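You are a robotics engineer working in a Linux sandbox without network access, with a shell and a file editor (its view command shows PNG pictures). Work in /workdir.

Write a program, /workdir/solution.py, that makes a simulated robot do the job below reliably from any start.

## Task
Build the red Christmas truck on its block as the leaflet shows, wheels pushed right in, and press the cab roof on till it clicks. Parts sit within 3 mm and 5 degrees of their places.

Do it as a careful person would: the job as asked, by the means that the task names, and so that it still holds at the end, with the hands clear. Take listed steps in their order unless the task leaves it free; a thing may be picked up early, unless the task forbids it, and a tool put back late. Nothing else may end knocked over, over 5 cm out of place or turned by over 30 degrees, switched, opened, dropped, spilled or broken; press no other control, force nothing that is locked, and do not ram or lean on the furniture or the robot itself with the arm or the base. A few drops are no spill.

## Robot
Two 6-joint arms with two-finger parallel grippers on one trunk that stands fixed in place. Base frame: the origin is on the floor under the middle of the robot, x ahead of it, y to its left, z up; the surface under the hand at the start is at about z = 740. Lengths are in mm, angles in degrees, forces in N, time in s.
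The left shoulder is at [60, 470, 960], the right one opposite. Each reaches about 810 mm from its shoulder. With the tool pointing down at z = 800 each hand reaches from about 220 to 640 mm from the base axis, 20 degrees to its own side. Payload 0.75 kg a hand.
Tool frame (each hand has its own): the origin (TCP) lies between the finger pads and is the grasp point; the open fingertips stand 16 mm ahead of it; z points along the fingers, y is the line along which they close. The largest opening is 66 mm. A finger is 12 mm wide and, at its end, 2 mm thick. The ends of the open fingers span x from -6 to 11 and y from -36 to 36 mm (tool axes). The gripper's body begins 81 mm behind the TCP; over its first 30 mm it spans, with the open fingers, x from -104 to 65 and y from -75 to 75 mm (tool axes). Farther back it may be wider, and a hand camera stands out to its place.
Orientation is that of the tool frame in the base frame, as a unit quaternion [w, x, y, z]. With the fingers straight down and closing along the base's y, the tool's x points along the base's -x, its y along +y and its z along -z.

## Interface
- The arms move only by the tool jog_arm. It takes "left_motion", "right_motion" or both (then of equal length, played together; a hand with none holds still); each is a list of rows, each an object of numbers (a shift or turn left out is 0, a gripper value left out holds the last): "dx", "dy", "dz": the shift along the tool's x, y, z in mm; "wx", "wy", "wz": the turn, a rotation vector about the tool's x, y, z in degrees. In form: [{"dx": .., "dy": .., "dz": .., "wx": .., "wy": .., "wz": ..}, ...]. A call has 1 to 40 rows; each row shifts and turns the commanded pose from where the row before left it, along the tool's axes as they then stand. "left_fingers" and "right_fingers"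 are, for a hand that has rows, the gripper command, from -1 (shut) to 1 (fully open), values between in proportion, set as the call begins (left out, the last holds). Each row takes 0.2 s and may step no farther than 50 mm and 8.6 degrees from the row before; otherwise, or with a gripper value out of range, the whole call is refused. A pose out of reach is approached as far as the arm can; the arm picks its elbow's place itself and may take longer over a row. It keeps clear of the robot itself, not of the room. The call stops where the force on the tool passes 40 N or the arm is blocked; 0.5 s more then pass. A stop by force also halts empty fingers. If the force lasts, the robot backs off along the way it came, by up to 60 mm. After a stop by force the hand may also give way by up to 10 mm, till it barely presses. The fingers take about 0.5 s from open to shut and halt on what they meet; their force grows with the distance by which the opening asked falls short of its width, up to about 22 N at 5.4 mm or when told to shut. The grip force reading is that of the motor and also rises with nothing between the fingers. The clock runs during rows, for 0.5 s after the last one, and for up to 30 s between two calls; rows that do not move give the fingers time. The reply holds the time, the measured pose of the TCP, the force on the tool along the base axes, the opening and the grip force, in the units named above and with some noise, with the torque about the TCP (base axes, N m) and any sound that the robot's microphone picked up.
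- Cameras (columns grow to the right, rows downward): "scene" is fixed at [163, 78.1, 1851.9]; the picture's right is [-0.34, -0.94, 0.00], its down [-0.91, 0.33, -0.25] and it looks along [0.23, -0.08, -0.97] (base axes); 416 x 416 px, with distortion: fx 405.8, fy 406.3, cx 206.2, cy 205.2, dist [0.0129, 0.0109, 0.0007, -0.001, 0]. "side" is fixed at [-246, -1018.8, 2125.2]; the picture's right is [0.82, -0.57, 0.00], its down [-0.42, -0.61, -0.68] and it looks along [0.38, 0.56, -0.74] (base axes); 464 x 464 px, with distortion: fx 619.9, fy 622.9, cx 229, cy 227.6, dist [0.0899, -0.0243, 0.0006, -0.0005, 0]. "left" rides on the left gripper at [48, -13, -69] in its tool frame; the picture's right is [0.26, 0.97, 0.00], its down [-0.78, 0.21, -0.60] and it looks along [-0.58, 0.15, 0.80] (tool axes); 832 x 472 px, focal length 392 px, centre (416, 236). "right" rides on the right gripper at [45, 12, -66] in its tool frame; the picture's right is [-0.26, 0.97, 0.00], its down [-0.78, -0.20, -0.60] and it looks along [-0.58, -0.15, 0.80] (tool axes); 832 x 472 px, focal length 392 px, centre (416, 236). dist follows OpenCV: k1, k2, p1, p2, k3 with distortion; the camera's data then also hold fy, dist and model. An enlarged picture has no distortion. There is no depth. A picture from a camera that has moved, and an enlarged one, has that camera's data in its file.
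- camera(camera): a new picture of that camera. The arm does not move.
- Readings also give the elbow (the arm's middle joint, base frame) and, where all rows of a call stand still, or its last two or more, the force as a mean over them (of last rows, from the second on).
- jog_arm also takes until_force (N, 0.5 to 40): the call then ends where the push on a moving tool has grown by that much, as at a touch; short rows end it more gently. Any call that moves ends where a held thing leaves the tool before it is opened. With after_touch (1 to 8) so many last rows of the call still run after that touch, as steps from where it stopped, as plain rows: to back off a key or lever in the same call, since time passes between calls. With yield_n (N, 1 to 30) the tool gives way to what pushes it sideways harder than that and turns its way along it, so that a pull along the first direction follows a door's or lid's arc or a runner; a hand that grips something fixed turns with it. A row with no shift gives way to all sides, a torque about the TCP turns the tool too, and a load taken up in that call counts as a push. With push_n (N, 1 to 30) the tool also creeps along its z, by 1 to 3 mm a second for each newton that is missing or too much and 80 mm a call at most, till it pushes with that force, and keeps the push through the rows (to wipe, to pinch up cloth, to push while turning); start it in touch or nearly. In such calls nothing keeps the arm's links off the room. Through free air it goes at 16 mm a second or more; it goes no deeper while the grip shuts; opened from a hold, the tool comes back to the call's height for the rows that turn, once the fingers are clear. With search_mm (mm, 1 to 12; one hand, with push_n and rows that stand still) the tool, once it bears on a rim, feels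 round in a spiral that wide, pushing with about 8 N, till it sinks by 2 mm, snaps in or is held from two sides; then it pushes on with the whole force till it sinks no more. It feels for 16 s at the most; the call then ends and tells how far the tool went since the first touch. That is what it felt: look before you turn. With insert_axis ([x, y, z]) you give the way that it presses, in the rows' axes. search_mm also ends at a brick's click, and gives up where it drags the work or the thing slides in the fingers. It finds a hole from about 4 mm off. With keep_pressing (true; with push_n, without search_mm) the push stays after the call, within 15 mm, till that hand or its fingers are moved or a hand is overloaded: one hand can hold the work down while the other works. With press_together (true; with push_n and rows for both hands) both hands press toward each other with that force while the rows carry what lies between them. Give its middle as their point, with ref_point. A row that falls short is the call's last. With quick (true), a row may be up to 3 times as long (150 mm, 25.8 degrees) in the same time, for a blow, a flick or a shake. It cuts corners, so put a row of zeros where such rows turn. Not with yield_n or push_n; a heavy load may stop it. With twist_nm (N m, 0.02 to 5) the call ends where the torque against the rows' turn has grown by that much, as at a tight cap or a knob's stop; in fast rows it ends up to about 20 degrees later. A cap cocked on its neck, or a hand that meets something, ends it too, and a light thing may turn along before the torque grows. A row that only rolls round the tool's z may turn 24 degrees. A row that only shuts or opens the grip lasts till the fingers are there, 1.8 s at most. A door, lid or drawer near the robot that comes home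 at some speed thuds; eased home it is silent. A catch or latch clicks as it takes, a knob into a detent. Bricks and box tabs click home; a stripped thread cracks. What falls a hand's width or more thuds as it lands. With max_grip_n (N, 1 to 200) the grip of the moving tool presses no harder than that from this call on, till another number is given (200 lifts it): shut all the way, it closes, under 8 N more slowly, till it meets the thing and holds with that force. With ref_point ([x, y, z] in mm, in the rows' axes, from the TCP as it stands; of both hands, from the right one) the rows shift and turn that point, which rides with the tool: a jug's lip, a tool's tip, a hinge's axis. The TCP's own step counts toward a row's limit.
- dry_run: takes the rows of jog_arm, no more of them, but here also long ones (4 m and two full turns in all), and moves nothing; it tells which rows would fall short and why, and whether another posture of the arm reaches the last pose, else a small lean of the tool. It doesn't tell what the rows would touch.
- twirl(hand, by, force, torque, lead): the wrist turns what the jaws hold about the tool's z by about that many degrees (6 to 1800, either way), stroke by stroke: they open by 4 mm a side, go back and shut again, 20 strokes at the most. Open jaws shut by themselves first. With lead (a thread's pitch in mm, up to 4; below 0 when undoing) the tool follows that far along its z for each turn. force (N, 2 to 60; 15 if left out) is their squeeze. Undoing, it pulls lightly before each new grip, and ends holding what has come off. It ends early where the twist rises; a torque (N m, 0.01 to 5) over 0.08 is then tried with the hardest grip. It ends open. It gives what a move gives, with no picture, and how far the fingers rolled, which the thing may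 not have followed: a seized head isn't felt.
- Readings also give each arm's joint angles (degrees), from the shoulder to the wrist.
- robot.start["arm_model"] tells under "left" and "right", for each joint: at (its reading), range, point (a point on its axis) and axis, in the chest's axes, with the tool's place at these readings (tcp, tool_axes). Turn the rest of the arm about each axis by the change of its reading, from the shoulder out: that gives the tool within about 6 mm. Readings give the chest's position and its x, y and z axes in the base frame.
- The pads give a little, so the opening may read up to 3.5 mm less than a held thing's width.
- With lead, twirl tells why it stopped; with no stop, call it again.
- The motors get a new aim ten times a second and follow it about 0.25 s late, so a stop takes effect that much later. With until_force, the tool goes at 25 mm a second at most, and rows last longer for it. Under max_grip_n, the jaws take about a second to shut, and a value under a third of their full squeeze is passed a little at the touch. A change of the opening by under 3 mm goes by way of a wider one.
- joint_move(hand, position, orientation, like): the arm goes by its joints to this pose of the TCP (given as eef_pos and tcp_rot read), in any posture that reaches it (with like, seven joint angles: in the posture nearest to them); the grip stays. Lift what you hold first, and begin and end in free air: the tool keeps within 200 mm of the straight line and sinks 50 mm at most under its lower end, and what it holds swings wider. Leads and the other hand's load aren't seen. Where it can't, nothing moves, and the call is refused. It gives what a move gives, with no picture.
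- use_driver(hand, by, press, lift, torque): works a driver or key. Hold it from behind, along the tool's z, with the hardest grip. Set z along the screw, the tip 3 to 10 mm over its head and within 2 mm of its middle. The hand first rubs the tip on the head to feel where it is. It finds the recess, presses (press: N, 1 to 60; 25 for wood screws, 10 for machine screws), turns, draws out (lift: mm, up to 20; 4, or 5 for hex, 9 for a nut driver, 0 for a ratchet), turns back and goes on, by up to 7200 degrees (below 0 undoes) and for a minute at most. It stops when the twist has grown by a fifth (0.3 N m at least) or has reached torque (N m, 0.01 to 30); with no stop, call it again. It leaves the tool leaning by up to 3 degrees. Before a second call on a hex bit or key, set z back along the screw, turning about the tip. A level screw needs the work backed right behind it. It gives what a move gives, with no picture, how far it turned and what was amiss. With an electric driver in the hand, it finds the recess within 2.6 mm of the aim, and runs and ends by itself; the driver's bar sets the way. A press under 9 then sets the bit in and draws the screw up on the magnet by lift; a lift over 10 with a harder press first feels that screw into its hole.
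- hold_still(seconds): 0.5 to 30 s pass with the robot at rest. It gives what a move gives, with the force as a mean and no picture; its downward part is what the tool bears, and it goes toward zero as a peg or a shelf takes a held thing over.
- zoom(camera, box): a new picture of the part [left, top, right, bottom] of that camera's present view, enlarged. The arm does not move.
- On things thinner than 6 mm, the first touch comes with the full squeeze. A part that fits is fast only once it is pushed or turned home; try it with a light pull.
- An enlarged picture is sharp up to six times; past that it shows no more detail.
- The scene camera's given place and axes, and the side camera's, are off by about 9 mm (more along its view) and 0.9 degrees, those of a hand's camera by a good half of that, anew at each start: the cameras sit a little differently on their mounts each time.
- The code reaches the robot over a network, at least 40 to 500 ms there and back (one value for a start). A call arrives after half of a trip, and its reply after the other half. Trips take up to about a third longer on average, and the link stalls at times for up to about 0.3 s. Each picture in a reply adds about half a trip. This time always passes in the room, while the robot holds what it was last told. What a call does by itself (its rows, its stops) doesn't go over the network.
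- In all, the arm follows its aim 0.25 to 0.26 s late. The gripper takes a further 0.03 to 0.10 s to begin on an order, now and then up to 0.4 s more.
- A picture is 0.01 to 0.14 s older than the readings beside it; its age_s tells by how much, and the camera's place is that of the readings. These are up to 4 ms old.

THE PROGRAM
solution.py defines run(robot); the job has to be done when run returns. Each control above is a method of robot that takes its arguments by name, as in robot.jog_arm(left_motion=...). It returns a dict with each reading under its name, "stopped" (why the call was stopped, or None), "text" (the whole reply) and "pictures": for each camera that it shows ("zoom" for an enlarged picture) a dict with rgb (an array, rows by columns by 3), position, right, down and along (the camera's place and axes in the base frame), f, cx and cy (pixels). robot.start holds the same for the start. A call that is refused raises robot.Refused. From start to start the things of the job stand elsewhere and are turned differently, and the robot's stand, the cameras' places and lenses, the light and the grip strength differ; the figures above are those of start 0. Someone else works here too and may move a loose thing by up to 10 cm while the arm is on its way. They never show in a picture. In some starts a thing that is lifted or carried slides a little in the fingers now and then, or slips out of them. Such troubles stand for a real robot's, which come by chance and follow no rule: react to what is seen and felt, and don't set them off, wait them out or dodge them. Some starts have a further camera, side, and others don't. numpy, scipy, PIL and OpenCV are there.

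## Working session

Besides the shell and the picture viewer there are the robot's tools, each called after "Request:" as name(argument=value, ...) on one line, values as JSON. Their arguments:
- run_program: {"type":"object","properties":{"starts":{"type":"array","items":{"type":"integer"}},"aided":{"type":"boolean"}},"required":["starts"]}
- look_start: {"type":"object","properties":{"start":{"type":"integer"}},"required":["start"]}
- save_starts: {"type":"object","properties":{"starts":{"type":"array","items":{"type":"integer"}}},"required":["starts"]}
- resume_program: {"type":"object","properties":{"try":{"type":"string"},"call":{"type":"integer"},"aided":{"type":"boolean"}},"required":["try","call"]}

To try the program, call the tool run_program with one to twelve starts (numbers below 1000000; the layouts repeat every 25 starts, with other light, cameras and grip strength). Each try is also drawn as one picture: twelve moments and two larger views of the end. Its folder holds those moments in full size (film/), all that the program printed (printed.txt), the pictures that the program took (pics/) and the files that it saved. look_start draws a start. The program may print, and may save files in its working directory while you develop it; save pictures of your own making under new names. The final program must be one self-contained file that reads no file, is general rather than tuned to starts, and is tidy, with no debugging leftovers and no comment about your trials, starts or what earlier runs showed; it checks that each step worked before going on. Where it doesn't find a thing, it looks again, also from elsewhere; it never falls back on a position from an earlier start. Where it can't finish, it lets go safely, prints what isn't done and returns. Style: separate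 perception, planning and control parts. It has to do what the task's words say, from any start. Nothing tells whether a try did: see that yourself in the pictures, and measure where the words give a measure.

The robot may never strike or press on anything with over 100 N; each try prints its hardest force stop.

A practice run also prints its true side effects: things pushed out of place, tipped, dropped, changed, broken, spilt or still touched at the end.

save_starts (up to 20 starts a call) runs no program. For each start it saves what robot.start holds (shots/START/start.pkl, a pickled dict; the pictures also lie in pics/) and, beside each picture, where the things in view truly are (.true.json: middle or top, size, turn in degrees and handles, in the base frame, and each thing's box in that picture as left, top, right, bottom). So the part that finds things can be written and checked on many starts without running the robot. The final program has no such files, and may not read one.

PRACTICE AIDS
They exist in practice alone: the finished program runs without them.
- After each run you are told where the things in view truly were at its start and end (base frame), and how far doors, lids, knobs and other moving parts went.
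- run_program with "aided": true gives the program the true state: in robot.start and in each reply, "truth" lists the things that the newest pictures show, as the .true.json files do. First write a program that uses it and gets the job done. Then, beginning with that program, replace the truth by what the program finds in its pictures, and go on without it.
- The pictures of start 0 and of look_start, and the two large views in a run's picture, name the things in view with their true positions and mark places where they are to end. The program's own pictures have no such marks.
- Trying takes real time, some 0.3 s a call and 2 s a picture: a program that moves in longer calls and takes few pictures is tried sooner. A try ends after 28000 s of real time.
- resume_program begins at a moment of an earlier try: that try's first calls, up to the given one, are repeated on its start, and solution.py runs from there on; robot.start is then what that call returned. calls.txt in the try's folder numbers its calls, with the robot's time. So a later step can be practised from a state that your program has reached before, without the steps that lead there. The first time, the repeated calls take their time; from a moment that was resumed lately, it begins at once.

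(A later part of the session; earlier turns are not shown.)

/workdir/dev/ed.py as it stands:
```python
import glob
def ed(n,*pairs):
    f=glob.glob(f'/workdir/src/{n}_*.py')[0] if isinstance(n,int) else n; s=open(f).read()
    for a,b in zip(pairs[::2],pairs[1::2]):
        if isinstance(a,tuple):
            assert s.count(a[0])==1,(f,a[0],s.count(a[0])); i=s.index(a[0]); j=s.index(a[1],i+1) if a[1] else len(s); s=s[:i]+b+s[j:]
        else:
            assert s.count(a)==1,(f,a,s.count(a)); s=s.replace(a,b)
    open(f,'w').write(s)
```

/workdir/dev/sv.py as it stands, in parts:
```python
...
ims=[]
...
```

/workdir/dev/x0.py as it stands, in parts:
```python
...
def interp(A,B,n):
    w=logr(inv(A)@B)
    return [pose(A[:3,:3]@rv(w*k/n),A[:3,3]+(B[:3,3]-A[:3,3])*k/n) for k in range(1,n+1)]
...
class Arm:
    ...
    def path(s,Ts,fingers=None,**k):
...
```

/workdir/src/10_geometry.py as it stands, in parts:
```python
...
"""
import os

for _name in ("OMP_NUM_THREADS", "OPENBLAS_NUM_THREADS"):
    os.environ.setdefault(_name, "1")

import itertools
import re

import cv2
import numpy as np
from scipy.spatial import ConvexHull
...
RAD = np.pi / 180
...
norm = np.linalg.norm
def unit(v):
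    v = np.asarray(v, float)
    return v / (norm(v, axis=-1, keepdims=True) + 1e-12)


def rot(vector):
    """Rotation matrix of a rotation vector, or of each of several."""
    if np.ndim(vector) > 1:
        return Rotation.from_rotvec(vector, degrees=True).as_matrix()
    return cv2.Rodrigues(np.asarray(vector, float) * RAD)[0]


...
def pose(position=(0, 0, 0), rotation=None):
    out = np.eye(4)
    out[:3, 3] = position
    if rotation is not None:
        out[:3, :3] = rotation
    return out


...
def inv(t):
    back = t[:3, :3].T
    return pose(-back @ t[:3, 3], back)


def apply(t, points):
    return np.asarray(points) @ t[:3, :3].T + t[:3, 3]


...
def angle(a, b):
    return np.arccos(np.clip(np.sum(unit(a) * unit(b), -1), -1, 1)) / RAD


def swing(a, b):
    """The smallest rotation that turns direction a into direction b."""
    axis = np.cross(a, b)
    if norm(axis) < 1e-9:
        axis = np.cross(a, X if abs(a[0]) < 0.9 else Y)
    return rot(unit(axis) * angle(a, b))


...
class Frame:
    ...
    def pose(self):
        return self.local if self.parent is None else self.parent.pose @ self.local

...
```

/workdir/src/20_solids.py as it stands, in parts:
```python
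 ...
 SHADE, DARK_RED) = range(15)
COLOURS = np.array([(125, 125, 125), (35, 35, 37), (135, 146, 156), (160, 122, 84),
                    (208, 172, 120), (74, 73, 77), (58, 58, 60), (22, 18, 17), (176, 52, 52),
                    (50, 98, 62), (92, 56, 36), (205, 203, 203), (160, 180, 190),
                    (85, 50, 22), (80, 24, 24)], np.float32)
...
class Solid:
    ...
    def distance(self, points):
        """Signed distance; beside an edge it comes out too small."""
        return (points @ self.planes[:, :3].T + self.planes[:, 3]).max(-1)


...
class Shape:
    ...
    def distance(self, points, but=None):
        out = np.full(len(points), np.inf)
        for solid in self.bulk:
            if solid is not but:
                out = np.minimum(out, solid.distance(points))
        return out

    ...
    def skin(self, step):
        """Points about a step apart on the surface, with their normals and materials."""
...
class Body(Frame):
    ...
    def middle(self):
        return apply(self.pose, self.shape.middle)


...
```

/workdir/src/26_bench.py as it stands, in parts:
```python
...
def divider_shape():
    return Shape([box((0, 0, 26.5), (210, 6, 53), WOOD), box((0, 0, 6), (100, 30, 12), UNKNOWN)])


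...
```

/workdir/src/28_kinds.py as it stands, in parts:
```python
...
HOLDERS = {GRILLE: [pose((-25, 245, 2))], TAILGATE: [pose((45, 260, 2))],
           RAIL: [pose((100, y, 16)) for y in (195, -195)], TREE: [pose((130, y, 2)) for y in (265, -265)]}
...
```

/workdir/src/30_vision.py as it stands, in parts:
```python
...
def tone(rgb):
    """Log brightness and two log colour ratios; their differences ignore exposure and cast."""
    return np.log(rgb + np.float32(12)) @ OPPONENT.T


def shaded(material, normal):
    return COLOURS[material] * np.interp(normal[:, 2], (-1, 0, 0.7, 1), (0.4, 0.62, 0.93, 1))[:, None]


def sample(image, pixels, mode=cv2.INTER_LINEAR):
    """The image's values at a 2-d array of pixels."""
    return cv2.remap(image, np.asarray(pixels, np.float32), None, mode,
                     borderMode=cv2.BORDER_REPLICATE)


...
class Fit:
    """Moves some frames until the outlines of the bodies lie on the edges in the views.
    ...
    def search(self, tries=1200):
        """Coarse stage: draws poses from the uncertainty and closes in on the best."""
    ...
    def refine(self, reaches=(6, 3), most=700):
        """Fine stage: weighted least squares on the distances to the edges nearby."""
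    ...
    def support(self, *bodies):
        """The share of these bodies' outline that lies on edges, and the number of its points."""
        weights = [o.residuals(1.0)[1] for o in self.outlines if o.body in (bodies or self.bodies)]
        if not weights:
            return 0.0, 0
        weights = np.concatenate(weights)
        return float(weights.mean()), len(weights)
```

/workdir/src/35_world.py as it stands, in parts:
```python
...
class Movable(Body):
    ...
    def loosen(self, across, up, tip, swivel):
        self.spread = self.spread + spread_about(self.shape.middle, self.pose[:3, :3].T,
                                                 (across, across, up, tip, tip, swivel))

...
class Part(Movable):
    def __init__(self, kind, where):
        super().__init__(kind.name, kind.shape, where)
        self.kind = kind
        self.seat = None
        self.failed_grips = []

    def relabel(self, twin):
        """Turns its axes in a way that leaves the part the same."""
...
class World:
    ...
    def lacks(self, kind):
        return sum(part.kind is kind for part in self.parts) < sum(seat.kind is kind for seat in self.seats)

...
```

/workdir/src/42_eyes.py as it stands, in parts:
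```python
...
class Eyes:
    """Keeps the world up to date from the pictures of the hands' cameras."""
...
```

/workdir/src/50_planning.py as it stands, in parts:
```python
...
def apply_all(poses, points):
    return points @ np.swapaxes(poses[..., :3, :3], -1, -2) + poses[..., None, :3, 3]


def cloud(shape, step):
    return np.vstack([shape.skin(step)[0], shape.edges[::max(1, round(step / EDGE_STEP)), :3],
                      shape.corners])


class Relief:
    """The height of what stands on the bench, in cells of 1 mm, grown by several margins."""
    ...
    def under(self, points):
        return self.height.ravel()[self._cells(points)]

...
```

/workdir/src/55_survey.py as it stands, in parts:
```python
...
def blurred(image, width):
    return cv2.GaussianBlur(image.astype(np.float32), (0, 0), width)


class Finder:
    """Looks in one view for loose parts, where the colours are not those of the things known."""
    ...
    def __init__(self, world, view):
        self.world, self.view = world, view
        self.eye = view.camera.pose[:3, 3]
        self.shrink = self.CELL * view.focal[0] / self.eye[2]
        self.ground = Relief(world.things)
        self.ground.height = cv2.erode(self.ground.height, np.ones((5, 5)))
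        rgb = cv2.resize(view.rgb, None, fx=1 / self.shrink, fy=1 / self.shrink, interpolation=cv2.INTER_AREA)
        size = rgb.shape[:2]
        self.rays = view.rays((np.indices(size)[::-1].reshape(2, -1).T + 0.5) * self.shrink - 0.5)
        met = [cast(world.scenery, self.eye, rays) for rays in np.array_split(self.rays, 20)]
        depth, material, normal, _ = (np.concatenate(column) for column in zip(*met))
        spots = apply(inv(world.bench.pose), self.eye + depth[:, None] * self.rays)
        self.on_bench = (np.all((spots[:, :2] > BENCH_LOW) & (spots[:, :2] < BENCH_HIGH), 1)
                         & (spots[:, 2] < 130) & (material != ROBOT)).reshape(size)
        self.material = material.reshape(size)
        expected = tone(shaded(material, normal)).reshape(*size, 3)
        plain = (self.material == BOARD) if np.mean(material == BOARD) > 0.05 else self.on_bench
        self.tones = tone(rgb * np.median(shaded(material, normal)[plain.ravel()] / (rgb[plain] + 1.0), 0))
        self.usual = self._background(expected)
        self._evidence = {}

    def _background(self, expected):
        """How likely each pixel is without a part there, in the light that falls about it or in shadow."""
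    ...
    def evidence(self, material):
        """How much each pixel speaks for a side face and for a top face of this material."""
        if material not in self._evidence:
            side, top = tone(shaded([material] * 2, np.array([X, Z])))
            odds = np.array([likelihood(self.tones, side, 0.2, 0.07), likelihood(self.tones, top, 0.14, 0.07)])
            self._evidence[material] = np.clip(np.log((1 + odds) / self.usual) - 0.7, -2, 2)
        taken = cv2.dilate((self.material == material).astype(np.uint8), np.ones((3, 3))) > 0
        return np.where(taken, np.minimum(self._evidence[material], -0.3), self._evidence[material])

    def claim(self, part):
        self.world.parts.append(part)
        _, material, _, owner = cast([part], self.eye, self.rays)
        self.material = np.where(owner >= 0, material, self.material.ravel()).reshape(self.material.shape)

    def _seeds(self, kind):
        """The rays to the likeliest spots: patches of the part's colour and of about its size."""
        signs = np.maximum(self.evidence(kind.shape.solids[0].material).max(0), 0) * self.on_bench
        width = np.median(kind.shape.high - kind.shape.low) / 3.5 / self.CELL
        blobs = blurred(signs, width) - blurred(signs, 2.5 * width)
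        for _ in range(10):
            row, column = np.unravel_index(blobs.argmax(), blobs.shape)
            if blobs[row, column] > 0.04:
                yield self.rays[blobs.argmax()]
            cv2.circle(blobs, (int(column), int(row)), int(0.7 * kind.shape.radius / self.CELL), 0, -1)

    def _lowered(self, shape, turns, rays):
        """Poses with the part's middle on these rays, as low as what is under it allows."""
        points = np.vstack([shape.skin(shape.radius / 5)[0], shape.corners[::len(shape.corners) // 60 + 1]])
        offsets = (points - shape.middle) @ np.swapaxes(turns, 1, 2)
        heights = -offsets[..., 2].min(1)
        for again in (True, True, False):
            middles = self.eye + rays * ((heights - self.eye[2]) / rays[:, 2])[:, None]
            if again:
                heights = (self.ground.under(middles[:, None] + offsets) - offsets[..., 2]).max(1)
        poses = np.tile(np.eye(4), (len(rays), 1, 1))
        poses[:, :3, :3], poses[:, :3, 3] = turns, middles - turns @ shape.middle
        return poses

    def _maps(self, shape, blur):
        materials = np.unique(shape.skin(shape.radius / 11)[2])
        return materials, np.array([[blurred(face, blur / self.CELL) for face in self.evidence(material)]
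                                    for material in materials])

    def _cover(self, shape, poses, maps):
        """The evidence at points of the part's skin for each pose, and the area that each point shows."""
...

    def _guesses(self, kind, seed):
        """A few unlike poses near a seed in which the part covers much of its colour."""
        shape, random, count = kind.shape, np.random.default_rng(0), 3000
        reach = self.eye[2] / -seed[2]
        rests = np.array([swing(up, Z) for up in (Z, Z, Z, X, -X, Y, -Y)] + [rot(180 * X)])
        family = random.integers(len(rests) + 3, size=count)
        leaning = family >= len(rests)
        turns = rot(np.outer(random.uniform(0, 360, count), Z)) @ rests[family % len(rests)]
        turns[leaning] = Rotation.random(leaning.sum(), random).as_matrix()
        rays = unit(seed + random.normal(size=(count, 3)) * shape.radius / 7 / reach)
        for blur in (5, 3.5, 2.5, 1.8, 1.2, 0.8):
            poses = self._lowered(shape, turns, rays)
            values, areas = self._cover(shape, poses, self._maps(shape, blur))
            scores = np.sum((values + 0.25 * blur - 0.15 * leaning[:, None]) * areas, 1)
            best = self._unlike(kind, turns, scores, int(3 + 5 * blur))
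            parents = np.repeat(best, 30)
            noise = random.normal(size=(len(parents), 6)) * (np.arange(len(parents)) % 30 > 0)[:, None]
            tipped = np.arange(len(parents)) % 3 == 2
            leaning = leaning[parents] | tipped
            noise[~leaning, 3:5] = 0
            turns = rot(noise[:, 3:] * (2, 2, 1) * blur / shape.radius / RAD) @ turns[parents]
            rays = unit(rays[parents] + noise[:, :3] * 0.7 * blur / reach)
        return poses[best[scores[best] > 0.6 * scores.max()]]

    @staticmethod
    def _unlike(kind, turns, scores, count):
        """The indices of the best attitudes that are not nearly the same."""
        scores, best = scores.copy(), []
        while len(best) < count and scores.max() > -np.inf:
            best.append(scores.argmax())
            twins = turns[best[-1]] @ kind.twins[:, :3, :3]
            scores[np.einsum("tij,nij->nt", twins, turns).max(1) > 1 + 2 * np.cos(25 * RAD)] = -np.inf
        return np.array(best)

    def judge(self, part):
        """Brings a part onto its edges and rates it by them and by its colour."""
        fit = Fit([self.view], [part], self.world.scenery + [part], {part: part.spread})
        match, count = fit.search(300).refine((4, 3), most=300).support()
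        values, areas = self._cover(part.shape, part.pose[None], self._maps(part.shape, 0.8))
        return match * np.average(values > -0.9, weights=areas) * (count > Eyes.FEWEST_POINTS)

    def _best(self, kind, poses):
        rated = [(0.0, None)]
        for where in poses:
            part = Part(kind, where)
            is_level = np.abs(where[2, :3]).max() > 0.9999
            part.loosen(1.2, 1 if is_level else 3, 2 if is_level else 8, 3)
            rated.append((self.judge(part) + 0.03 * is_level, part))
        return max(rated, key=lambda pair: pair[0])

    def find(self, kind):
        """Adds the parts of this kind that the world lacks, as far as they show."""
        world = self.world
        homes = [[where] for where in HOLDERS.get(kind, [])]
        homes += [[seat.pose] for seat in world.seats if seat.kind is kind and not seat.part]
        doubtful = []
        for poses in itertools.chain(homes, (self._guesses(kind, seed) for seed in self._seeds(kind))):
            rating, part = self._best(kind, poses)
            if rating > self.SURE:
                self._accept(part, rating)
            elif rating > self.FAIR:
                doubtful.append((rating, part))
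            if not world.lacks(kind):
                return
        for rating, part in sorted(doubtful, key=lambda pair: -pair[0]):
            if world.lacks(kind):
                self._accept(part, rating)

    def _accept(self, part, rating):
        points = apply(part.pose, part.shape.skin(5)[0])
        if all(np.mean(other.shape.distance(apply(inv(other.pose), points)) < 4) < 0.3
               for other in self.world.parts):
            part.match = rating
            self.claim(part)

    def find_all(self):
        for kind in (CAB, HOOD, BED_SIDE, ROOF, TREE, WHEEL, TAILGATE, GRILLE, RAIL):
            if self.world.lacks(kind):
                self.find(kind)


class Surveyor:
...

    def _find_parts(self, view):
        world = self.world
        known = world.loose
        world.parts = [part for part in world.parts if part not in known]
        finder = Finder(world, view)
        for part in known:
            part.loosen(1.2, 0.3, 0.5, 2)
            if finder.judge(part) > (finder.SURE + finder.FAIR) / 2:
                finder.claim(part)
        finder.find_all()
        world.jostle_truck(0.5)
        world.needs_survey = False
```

```bash
cd /workdir && cat > /tmp/e.py <<'EOF'
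import sys; sys.path.insert(0,'dev')
from ed import ed
ed(20,('COLOURS = np','EDGE_STEP'),'''COLOURS = np.array([(125, 125, 125), (35, 35, 37), (145, 153, 158), (160, 127, 96),
                    (210, 180, 138), (76, 74, 77), (60, 60, 62), (22, 18, 17), (182, 62, 61),
                    (62, 106, 74), (92, 58, 41), (220, 220, 220), (160, 180, 190),
                    (85, 52, 26), (80, 24, 24)], np.float32)
''')
ed(30,('def shaded','def sample'),'''def shaded(material, normal):
    """Faces that are turned away from above are darker, and warmer from the board's glow."""
    light = np.interp(normal[:, 2], (-1, 0, 0.7, 1), (0.4, 0.55, 0.93, 1))[:, None]
    return COLOURS[material] * light ** (0.92, 1.03, 1.15)


''')
ed('/workdir/dev/sv.py','ims=[]\n','''ims=[]
import os
if os.environ.get('V'):
    _b=Finder._best
    def _(s,k,P):
        r=_b(s,k,P)
        if k.name in os.environ['V']: print(' ',k.name,len(P),f'{r[0]:.2f}',r[1] and r[1].middle.round(),r[1] and r[1].pose[2,:3].round(1))
        return r
    Finder._best=_
''')
EOF
python /tmp/e.py; V=tree python dev/sv.py '005_start*' 2>&1 | tail -42
```

```text
  tree 1 0.03 [46. -1. 77.] [-0.  0.  1.]
  tree 3 0.25 [296. 416.  26.] [-0.8 -0.  -0.6]
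  tree 1 0.23 [273. 329.  30.] [ 0.1  0.6 -0.7]
  tree 1 0.18 [273. 349.  30.] [-0.1  0.6 -0.8]
  tree 0 0.00 None None
  tree 0 0.00 None None
  tree 0 0.00 None None
  tree 0 0.00 None None
  tree 0 0.00 None None
  tree 0 0.00 None None
  tree 0 0.00 None None
11 True 9 19s base[ 4 11 5.] stake rail 0.66 d[-7 -8 8.] t3/57 y0; MISS little fir tree [194 270 41.] t0; stake rail 0.59 d[ 0 -1 -1.] t1/0 y-1; MISS little fir tree [ 50 -244 50.] t0
  tree 1 0.05 [131. 265.  52.] [-0. -0.  1.]
  tree 1 0.03 [ 129. -265.   52.] [0. 0. 1.]
  tree 1 0.03 [99.  1. 77.] [ 0. -0.  1.]
  tree 1 0.03 [47.  0. 77.] [-0.  0.  1.]
  tree 2 0.25 [275. 325.  27.] [-0.2 -0.7 -0.7]
  tree 4 0.26 [315. 442.  10.] [-1. -0. -0.]
  tree 2 0.22 [276. 350.  29.] [-0.4 -0.3 -0.8]
  tree 5 0.54 [ 206. -138.   47.] [0.4 0.6 0.7]
  tree 0 0.00 None None
  tree 0 0.00 None None
  tree 0 0.00 None None
  tree 2 0.61 [100. 238.  50.] [0. 0. 1.]
  tree 0 0.00 None None
  tree 4 0.33 [ 269. -162.   17.] [-1.  0.  0.]
2 True 11 22s base[ -3 -9 -12.] MISS stake rail [118 155 22.] t0; stake rail 0.64 d[-8 10 18.] t68/64 y0; MISS little fir tree [ 222 -148 18.] t70; FALSE tree [ 206 -138 47.] 0.54; FALSE stake rail [311 26 42.] 0.43
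  tree 1 0.03 [129. 263.  51.] [-0.  0.  1.]
  tree 1 0.03 [ 130. -266.   52.] [-0.  0.  1.]
  tree 1 0.03 [99.  0. 77.] [-0.  0.  1.]
  tree 1 0.03 [46.  1. 77.] [ 0. -0.  1.]
  tree 4 0.24 [286. 344.   9.] [-0.  1.  0.]
  tree 3 0.20 [288. 398.  10.] [-1.  0.  0.]
  tree 0 0.00 None None
  tree 0 0.00 None None
  tree 1 0.12 [378. 309.  10.] [ 0. -1. -0.]
  tree 0 0.00 None None
  tree 0 0.00 None None
  tree 0 0.00 None None
  tree 0 0.00 None None
  tree 0 0.00 None None
3 True 10 17s base[-1 -8 9.] stake rail 0.70 d[-2 -1 4.] t97/101 y0; MISS little fir tree [193 302 41.] t0; MISS little fir tree [ 197 -337 41.] t0; roof 0.79 d[ 1 -0 -1.] t4/0 y-0
```

```bash
cd /workdir && cat > /tmp/e.py <<'EOF'
import sys; sys.path.insert(0,'dev')
from ed import ed
ed(55,'''        signs = np.maximum(self.evidence(kind.shape.solids[0].material).max(0), 0) * self.on_bench
''','''        material = np.bincount(kind.shape.skin(5)[2]).argmax()
        signs = np.maximum(self.evidence(material).max(0), 0) * self.on_bench
''')
ed('/workdir/dev/sv.py',"    Finder._best=_\n","""    Finder._best=_
    _s=Finder._seeds
    def _(q,k):
        if k.name in os.environ['V']:
            e=q.evidence(np.bincount(k.shape.skin(5)[2]).argmax()); im=np.dstack([127+60*e[0],127+60*e[1],127+60*e[1]])*(.5+.5*q.on_bench[...,None]); ims.append(cv2.resize(im,(700,620)))
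            cv2.imwrite('/tmp/a.png',np.hstack(ims))
        return _s(q,k)
    Finder._seeds=_
""")
EOF
python /tmp/e.py; V="stake rail" python dev/sv.py '005_start0' 005_start2 2>&1 | grep -v " 0.0[0-9] "; python dev/sv.py 005_start3 005_start11
```

```text
[ WARN:0@11.749] global loadsave.cpp:1063 imwrite_ Unsupported depth image for selected encoder is fallbacked to CV_8U.
  stake rail 1 0.26 [101. 195.  26.] [ 0. -0.  1.]
  stake rail 1 0.22 [ 100. -194.   26.] [ 0. -0.  1.]
  stake rail 7 0.29 [269. 321.  44.] [ 0.8  0.6 -0.1]
  stake rail 7 0.26 [-64. 403.  16.] [0.3 0.7 0.6]
  stake rail 7 0.21 [ 25. 418.  19.] [ 0.  -0.6 -0.8]
  stake rail 3 0.24 [155. 349.  42.] [-0.9  0.   0.4]
  stake rail 7 0.28 [282. 333.  23.] [-0.5 -0.9  0.1]
  stake rail 7 0.66 [202. 152.  15.] [ 0.2 -0.7  0.7]
  stake rail 7 0.45 [ 161. -150.   47.] [ 0.9  0.3 -0.3]
  stake rail 3 0.24 [ 243. -277.   46.] [ 0.9 -0.4 -0.1]
  stake rail 3 0.36 [ -41. -322.   49.] [0.7 0.5 0.5]
0 True 10 16s base[ 7 2 -5.] stake rail 0.66 d[5 3 2.] t46/0 y5; MISS stake rail [ 162 -185 22.] t0; FALSE stake rail [ 161 -150 47.] 0.45
  stake rail 1 0.33 [ 98. 196.  25.] [ 0. -0.  1.]
  stake rail 1 0.21 [  98. -192.   25.] [ 0. -0.  1.]
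  stake rail 7 0.32 [281. 343.  17.] [-0.2 -0.2  1. ]
  stake rail 7 0.40 [ 101. -317.   42.] [ 0.7  0.3 -0.6]
  stake rail 7 0.26 [-75. 403.  12.] [-0. -0.  1.]
  stake rail 7 0.28 [ 21. 418.  12.] [-0.3 -0.7 -0.7]
  stake rail 7 0.34 [271. 348.  20.] [-0.4  0.6  0.7]
  stake rail 7 0.64 [ 108. -326.   22.] [ 0.1 -0.9  0.4]
  stake rail 3 0.38 [ -31. -311.   51.] [-0.8 -0.5 -0.4]
  stake rail 3 0.36 [ 182. -132.   58.] [ 0.9 -0.3 -0.2]
  stake rail 2 0.43 [311.  26.  42.] [-0.7 -0.5 -0.4]
  stake rail 3 0.40 [ -21. -332.   24.] [-0.5 -0.8  0.4]
2 True 11 17s base[ -3 -9 -12.] MISS stake rail [118 155 22.] t0; stake rail 0.64 d[-8 10 18.] t68/64 y0; tree 0.64 d[-5 3 9.] t69/70 y0; FALSE stake rail [311 26 42.] 0.43
3 True 10 18s base[-1 -8 9.] stake rail 0.70 d[-2 -1 4.] t97/101 y0; tree 0.38 d[-2 -0 4.] t1/0 y0; roof 0.79 d[ 1 -0 -1.] t4/0 y-0
11 True 9 16s base[ 4 11 5.] stake rail 0.66 d[-7 -8 8.] t3/57 y0; stake rail 0.59 d[ 0 -1 -1.] t1/0 y-1
```

View /tmp/a.png

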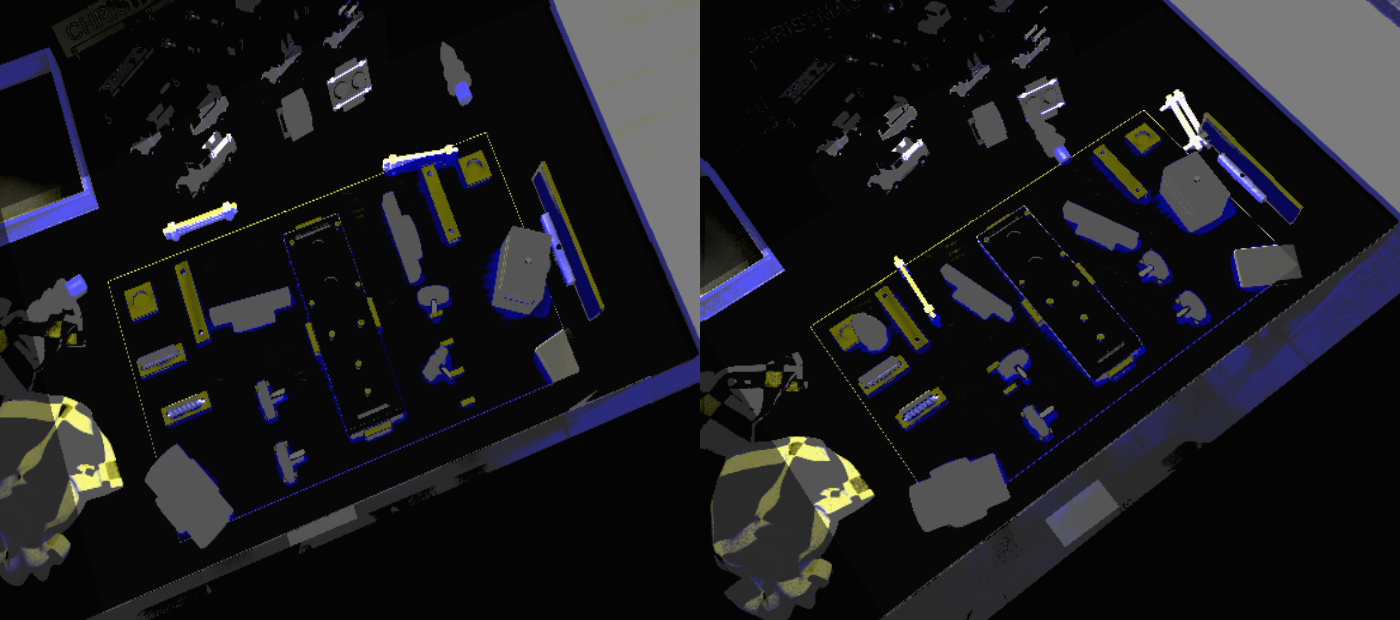

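```bash
cd /workdir && cat > /tmp/e.py <<'EOF'
import sys; sys.path.insert(0,'dev')
from ed import ed
ed(55,
('        self.ground = Relief','        rgb = cv2.resize'),
'''        self.ground, self.props = Relief(world.things), Relief([])
        self.props.height = cv2.dilate(self.ground.height, np.ones((9, 9)))
        self.ground.height = cv2.erode(self.ground.height, np.ones((5, 5)))
''',
('        self.on_bench = (','        self.usual ='),
'''        off_board = norm(np.maximum(np.abs(spots) - (175, 305, 130), 0), axis=1)
        on_bench = (np.all((spots[:, :2] > BENCH_LOW) & (spots[:, :2] < BENCH_HIGH), 1)
                    & ((spots[:, 2] < 40) | (off_board == 0)) & (material != ROBOT))
        self.chance = (on_bench * np.exp(-off_board / 150)).reshape(size)
        self.material = material.reshape(size)
        colours = shaded(material, normal).reshape(*size, 3)
        plain = np.isin(self.material, (BOARD, TABLE)) & (self.chance > 0)
        self.tones = tone(rgb * (np.median(colours[plain] / (rgb[plain] + 1.0), 0) if plain.any() else 1))
''',
'self._background(expected)\n','self._background(tone(colours))\n',
'np.log((1 + odds) / self.usual)','np.log((0.3 + odds) / self.usual)',
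'signs = np.maximum(self.evidence(material).max(0), 0) * self.on_bench','signs = np.maximum(self.evidence(material), 0).mean(0)',
'''blobs = blurred(signs, width) - blurred(signs, 2.5 * width)''','''blobs = ((blurred(signs, width) - blurred(signs, 2.5 * width)) * self.chance).astype(np.float32)''',
'> 0.04:','> 0.03:',
('    def _lowered','    def _maps'),'''    @staticmethod
    def _offsets(shape, turns):
        points = np.vstack([shape.skin(shape.radius / 5)[0], shape.corners[::len(shape.corners) // 60 + 1]])
        return (points - shape.middle) @ np.swapaxes(turns, 1, 2)

    def _lowered(self, shape, turns, rays):
        """Poses with the part's middle on these rays, as low as what is under it allows."""
        offsets = self._offsets(shape, turns)
        heights = -offsets[..., 2].min(1)
        for again in (True, True, False):
            middles = self.eye + rays * ((heights - self.eye[2]) / rays[:, 2])[:, None]
            if again:
                heights = (self.ground.under(middles[:, None] + offsets) - offsets[..., 2]).max(1)
        poses = np.tile(np.eye(4), (len(rays), 1, 1))
        poses[:, :3, :3], poses[:, :3, 3] = turns, middles - turns @ shape.middle
        return poses

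    def _imbalance(self, shape, poses):
        """From 0 where a part would stay as it is, to 1 where it would surely topple."""
        offsets = self._offsets(shape, poses[:, :3, :3])
        points = apply_all(poses, shape.middle[None]) + offsets
        gaps = np.maximum(points[..., 2] - self.props.under(points) - 1, 0)
        sideways = rot(np.outer(range(0, 360, 30), Z)) @ X
        borne = (offsets @ sideways.T - 5 * gaps[..., None]).max(1).min(1)
        return np.clip(-borne / 8, 0, 1)

''',
('    def _guesses','    @staticmethod\n    def _unlike'),'''    def _guesses(self, kind, seed):
        """A few unlike poses near a seed in which the part covers much of its colour.

        Upright, lying and leaning poses are bred apart, since they often look much alike.
        """
        shape, random, count = kind.shape, np.random.default_rng(0), 3000
        reach = self.eye[2] / -seed[2]
        family = np.arange(count) % 3
        turns = rot(np.outer(random.uniform(0, 360, count), Z))
        turns[family == 1] @= random.choice([swing(up, Z) for up in (X, -X, Y, -Y, -Z)], count // 3)
        turns[family == 2] = Rotation.random(count // 3, random).as_matrix()
        rays = unit(seed + random.normal(size=(count, 3)) * shape.radius / 6 / reach)
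        for blur in (5, 3.5, 2.5, 1.8, 1.2, 0.8):
            poses = self._lowered(shape, turns, rays)
            values, areas = self._cover(shape, poses, self._maps(shape, blur))
            scores = np.sum((values + 0.25 * blur - 0.4 * self._imbalance(shape, poses)[:, None]) * areas, 1)
            best = np.concatenate([self._unlike(kind, turns, np.where(family == k, scores, -np.inf), many)
                                   for k, many in enumerate((1 + blur, 1 + 2 * blur, 2 + 3 * blur))])
            parents = np.repeat(best, 30)
            family = family[parents]
            noise = random.normal(size=(len(parents), 6)) * (np.arange(len(parents)) % 30 > 0)[:, None]
            noise[family < 2, 3:5] = 0
            turns = rot(noise[:, 3:] * (2, 2, 1) * blur / shape.radius / RAD) @ turns[parents]
            rays = unit(rays[parents] + noise[:, :3] * 0.7 * blur / reach)
        return poses[best[scores[best] > 0.4 * scores.max()]]

''',
('    def judge','    def find_all'),'''    def judge(self, part):
        """Brings a part onto its edges and rates it by them and by its colour."""
        fit = Fit([self.view], [part], self.world.scenery + [part], {part: part.spread})
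        match, count = fit.search(300).refine((4, 3), most=300).support()
        values, areas = self._cover(part.shape, part.pose[None], self._maps(part.shape, 0.8))
        filled = np.interp(np.average(values > -1, weights=areas), (0.2, 0.55, 1), (0, 0.85, 1))
        return match * filled * (count > Eyes.FEWEST_POINTS)

    def _best(self, kind, poses):
        rated = [(0.0, None)]
        for where in poses:
            part = Part(kind, where)
            is_level = np.abs(where[2, :3]).max() > 0.9999
            part.loosen(1.2, 1 if is_level else 3, 2 if is_level else 8, 3)
            favour = 0.02 * is_level + 0.02 * (where[2, 2] > 0.99) - 0.08 * self._imbalance(kind.shape, where[None])[0]
            rated.append((self.judge(part) + favour, part))
        return max(rated, key=lambda pair: pair[0])

    def find(self, kind, near=None):
        """Adds the parts of this kind that the world lacks, as far as they show."""
        world = self.world
        if near is None:
            places = [[where] for where in HOLDERS.get(kind, [])]
            places += [[seat.pose] for seat in world.seats if seat.kind is kind and not seat.part]
        else:
            places = [[near, *self._guesses(kind, unit(apply(near, kind.shape.middle) - self.eye))]]
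        doubtful = []
        for poses in itertools.chain(places, (self._guesses(kind, seed) for seed in self._seeds(kind))):
            rating, part = self._best(kind, poses)
            if rating > self.SURE:
                self._accept(part, rating)
            elif rating > self.FAIR:
                doubtful.append((rating, part))
            if not world.lacks(kind):
                return
        for rating, part in sorted(doubtful, key=lambda pair: -pair[0]):
            if world.lacks(kind):
                self._accept(part, rating)

    def _accept(self, part, rating):
        points = apply(part.pose, part.shape.skin(5)[0])
        if all(np.mean(other.shape.distance(apply(inv(other.pose), points)) < 4) < 0.3
               for other in self.world.loose):
            tilt = angle(part.pose[:3, :3] @ part.kind.axis, Z) - angle(part.kind.axis, Z)
            part.match = rating
            part.is_doubtful = rating < self.SURE or abs(tilt) > 5 or part.kind is RAIL
            self.claim(part)

''',
'''    def _find_parts(self''','''    def reconsider(self, part, view):
        """Finds a doubtful part afresh in a view from near by."""
        world = self.world
        world.parts.remove(part)
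        others = len(world.parts)
        Finder(world, view).find(part.kind, part.pose)
        for found in world.parts[others:]:
            found.is_doubtful, found.failed_grips = False, part.failed_grips
        world.needs_survey |= len(world.parts) == others

    def _find_parts(self''')
ed(35,'''        self.failed_grips = []
''','''        self.failed_grips = []
        self.is_doubtful = False
''')
ed(26,'(100, 30, 12), UNKNOWN','(100, 30, 12), SHADE')
EOF
python /tmp/e.py; python dev/sv.py '005_start*' 2>&1 | tail
```

```text
0 True 10 13s base[ 7 2 -5.] 
11 True 9 15s base[ 4 11 5.] stake rail 0.68 d[ 2 -1 -8.] t87/57 y0
2 True 11 19s base[ -3 -9 -12.] tree 0.59 d[ 0 -1 1.] t0/0 y0; stake rail 0.66 d[-1 1 2.] t69/64 y0; tree 0.67 d[ 4 -2 -6.] t70/70 y0
3 True 10 18s base[-1 -8 9.] stake rail 0.62 d[ 0 -2 0.] t96/101 y0; tree 0.42 d[-1 -0 0.] t0/0 y0; roof 0.84 d[ 2 -0 -3.] t15/0 y2
```

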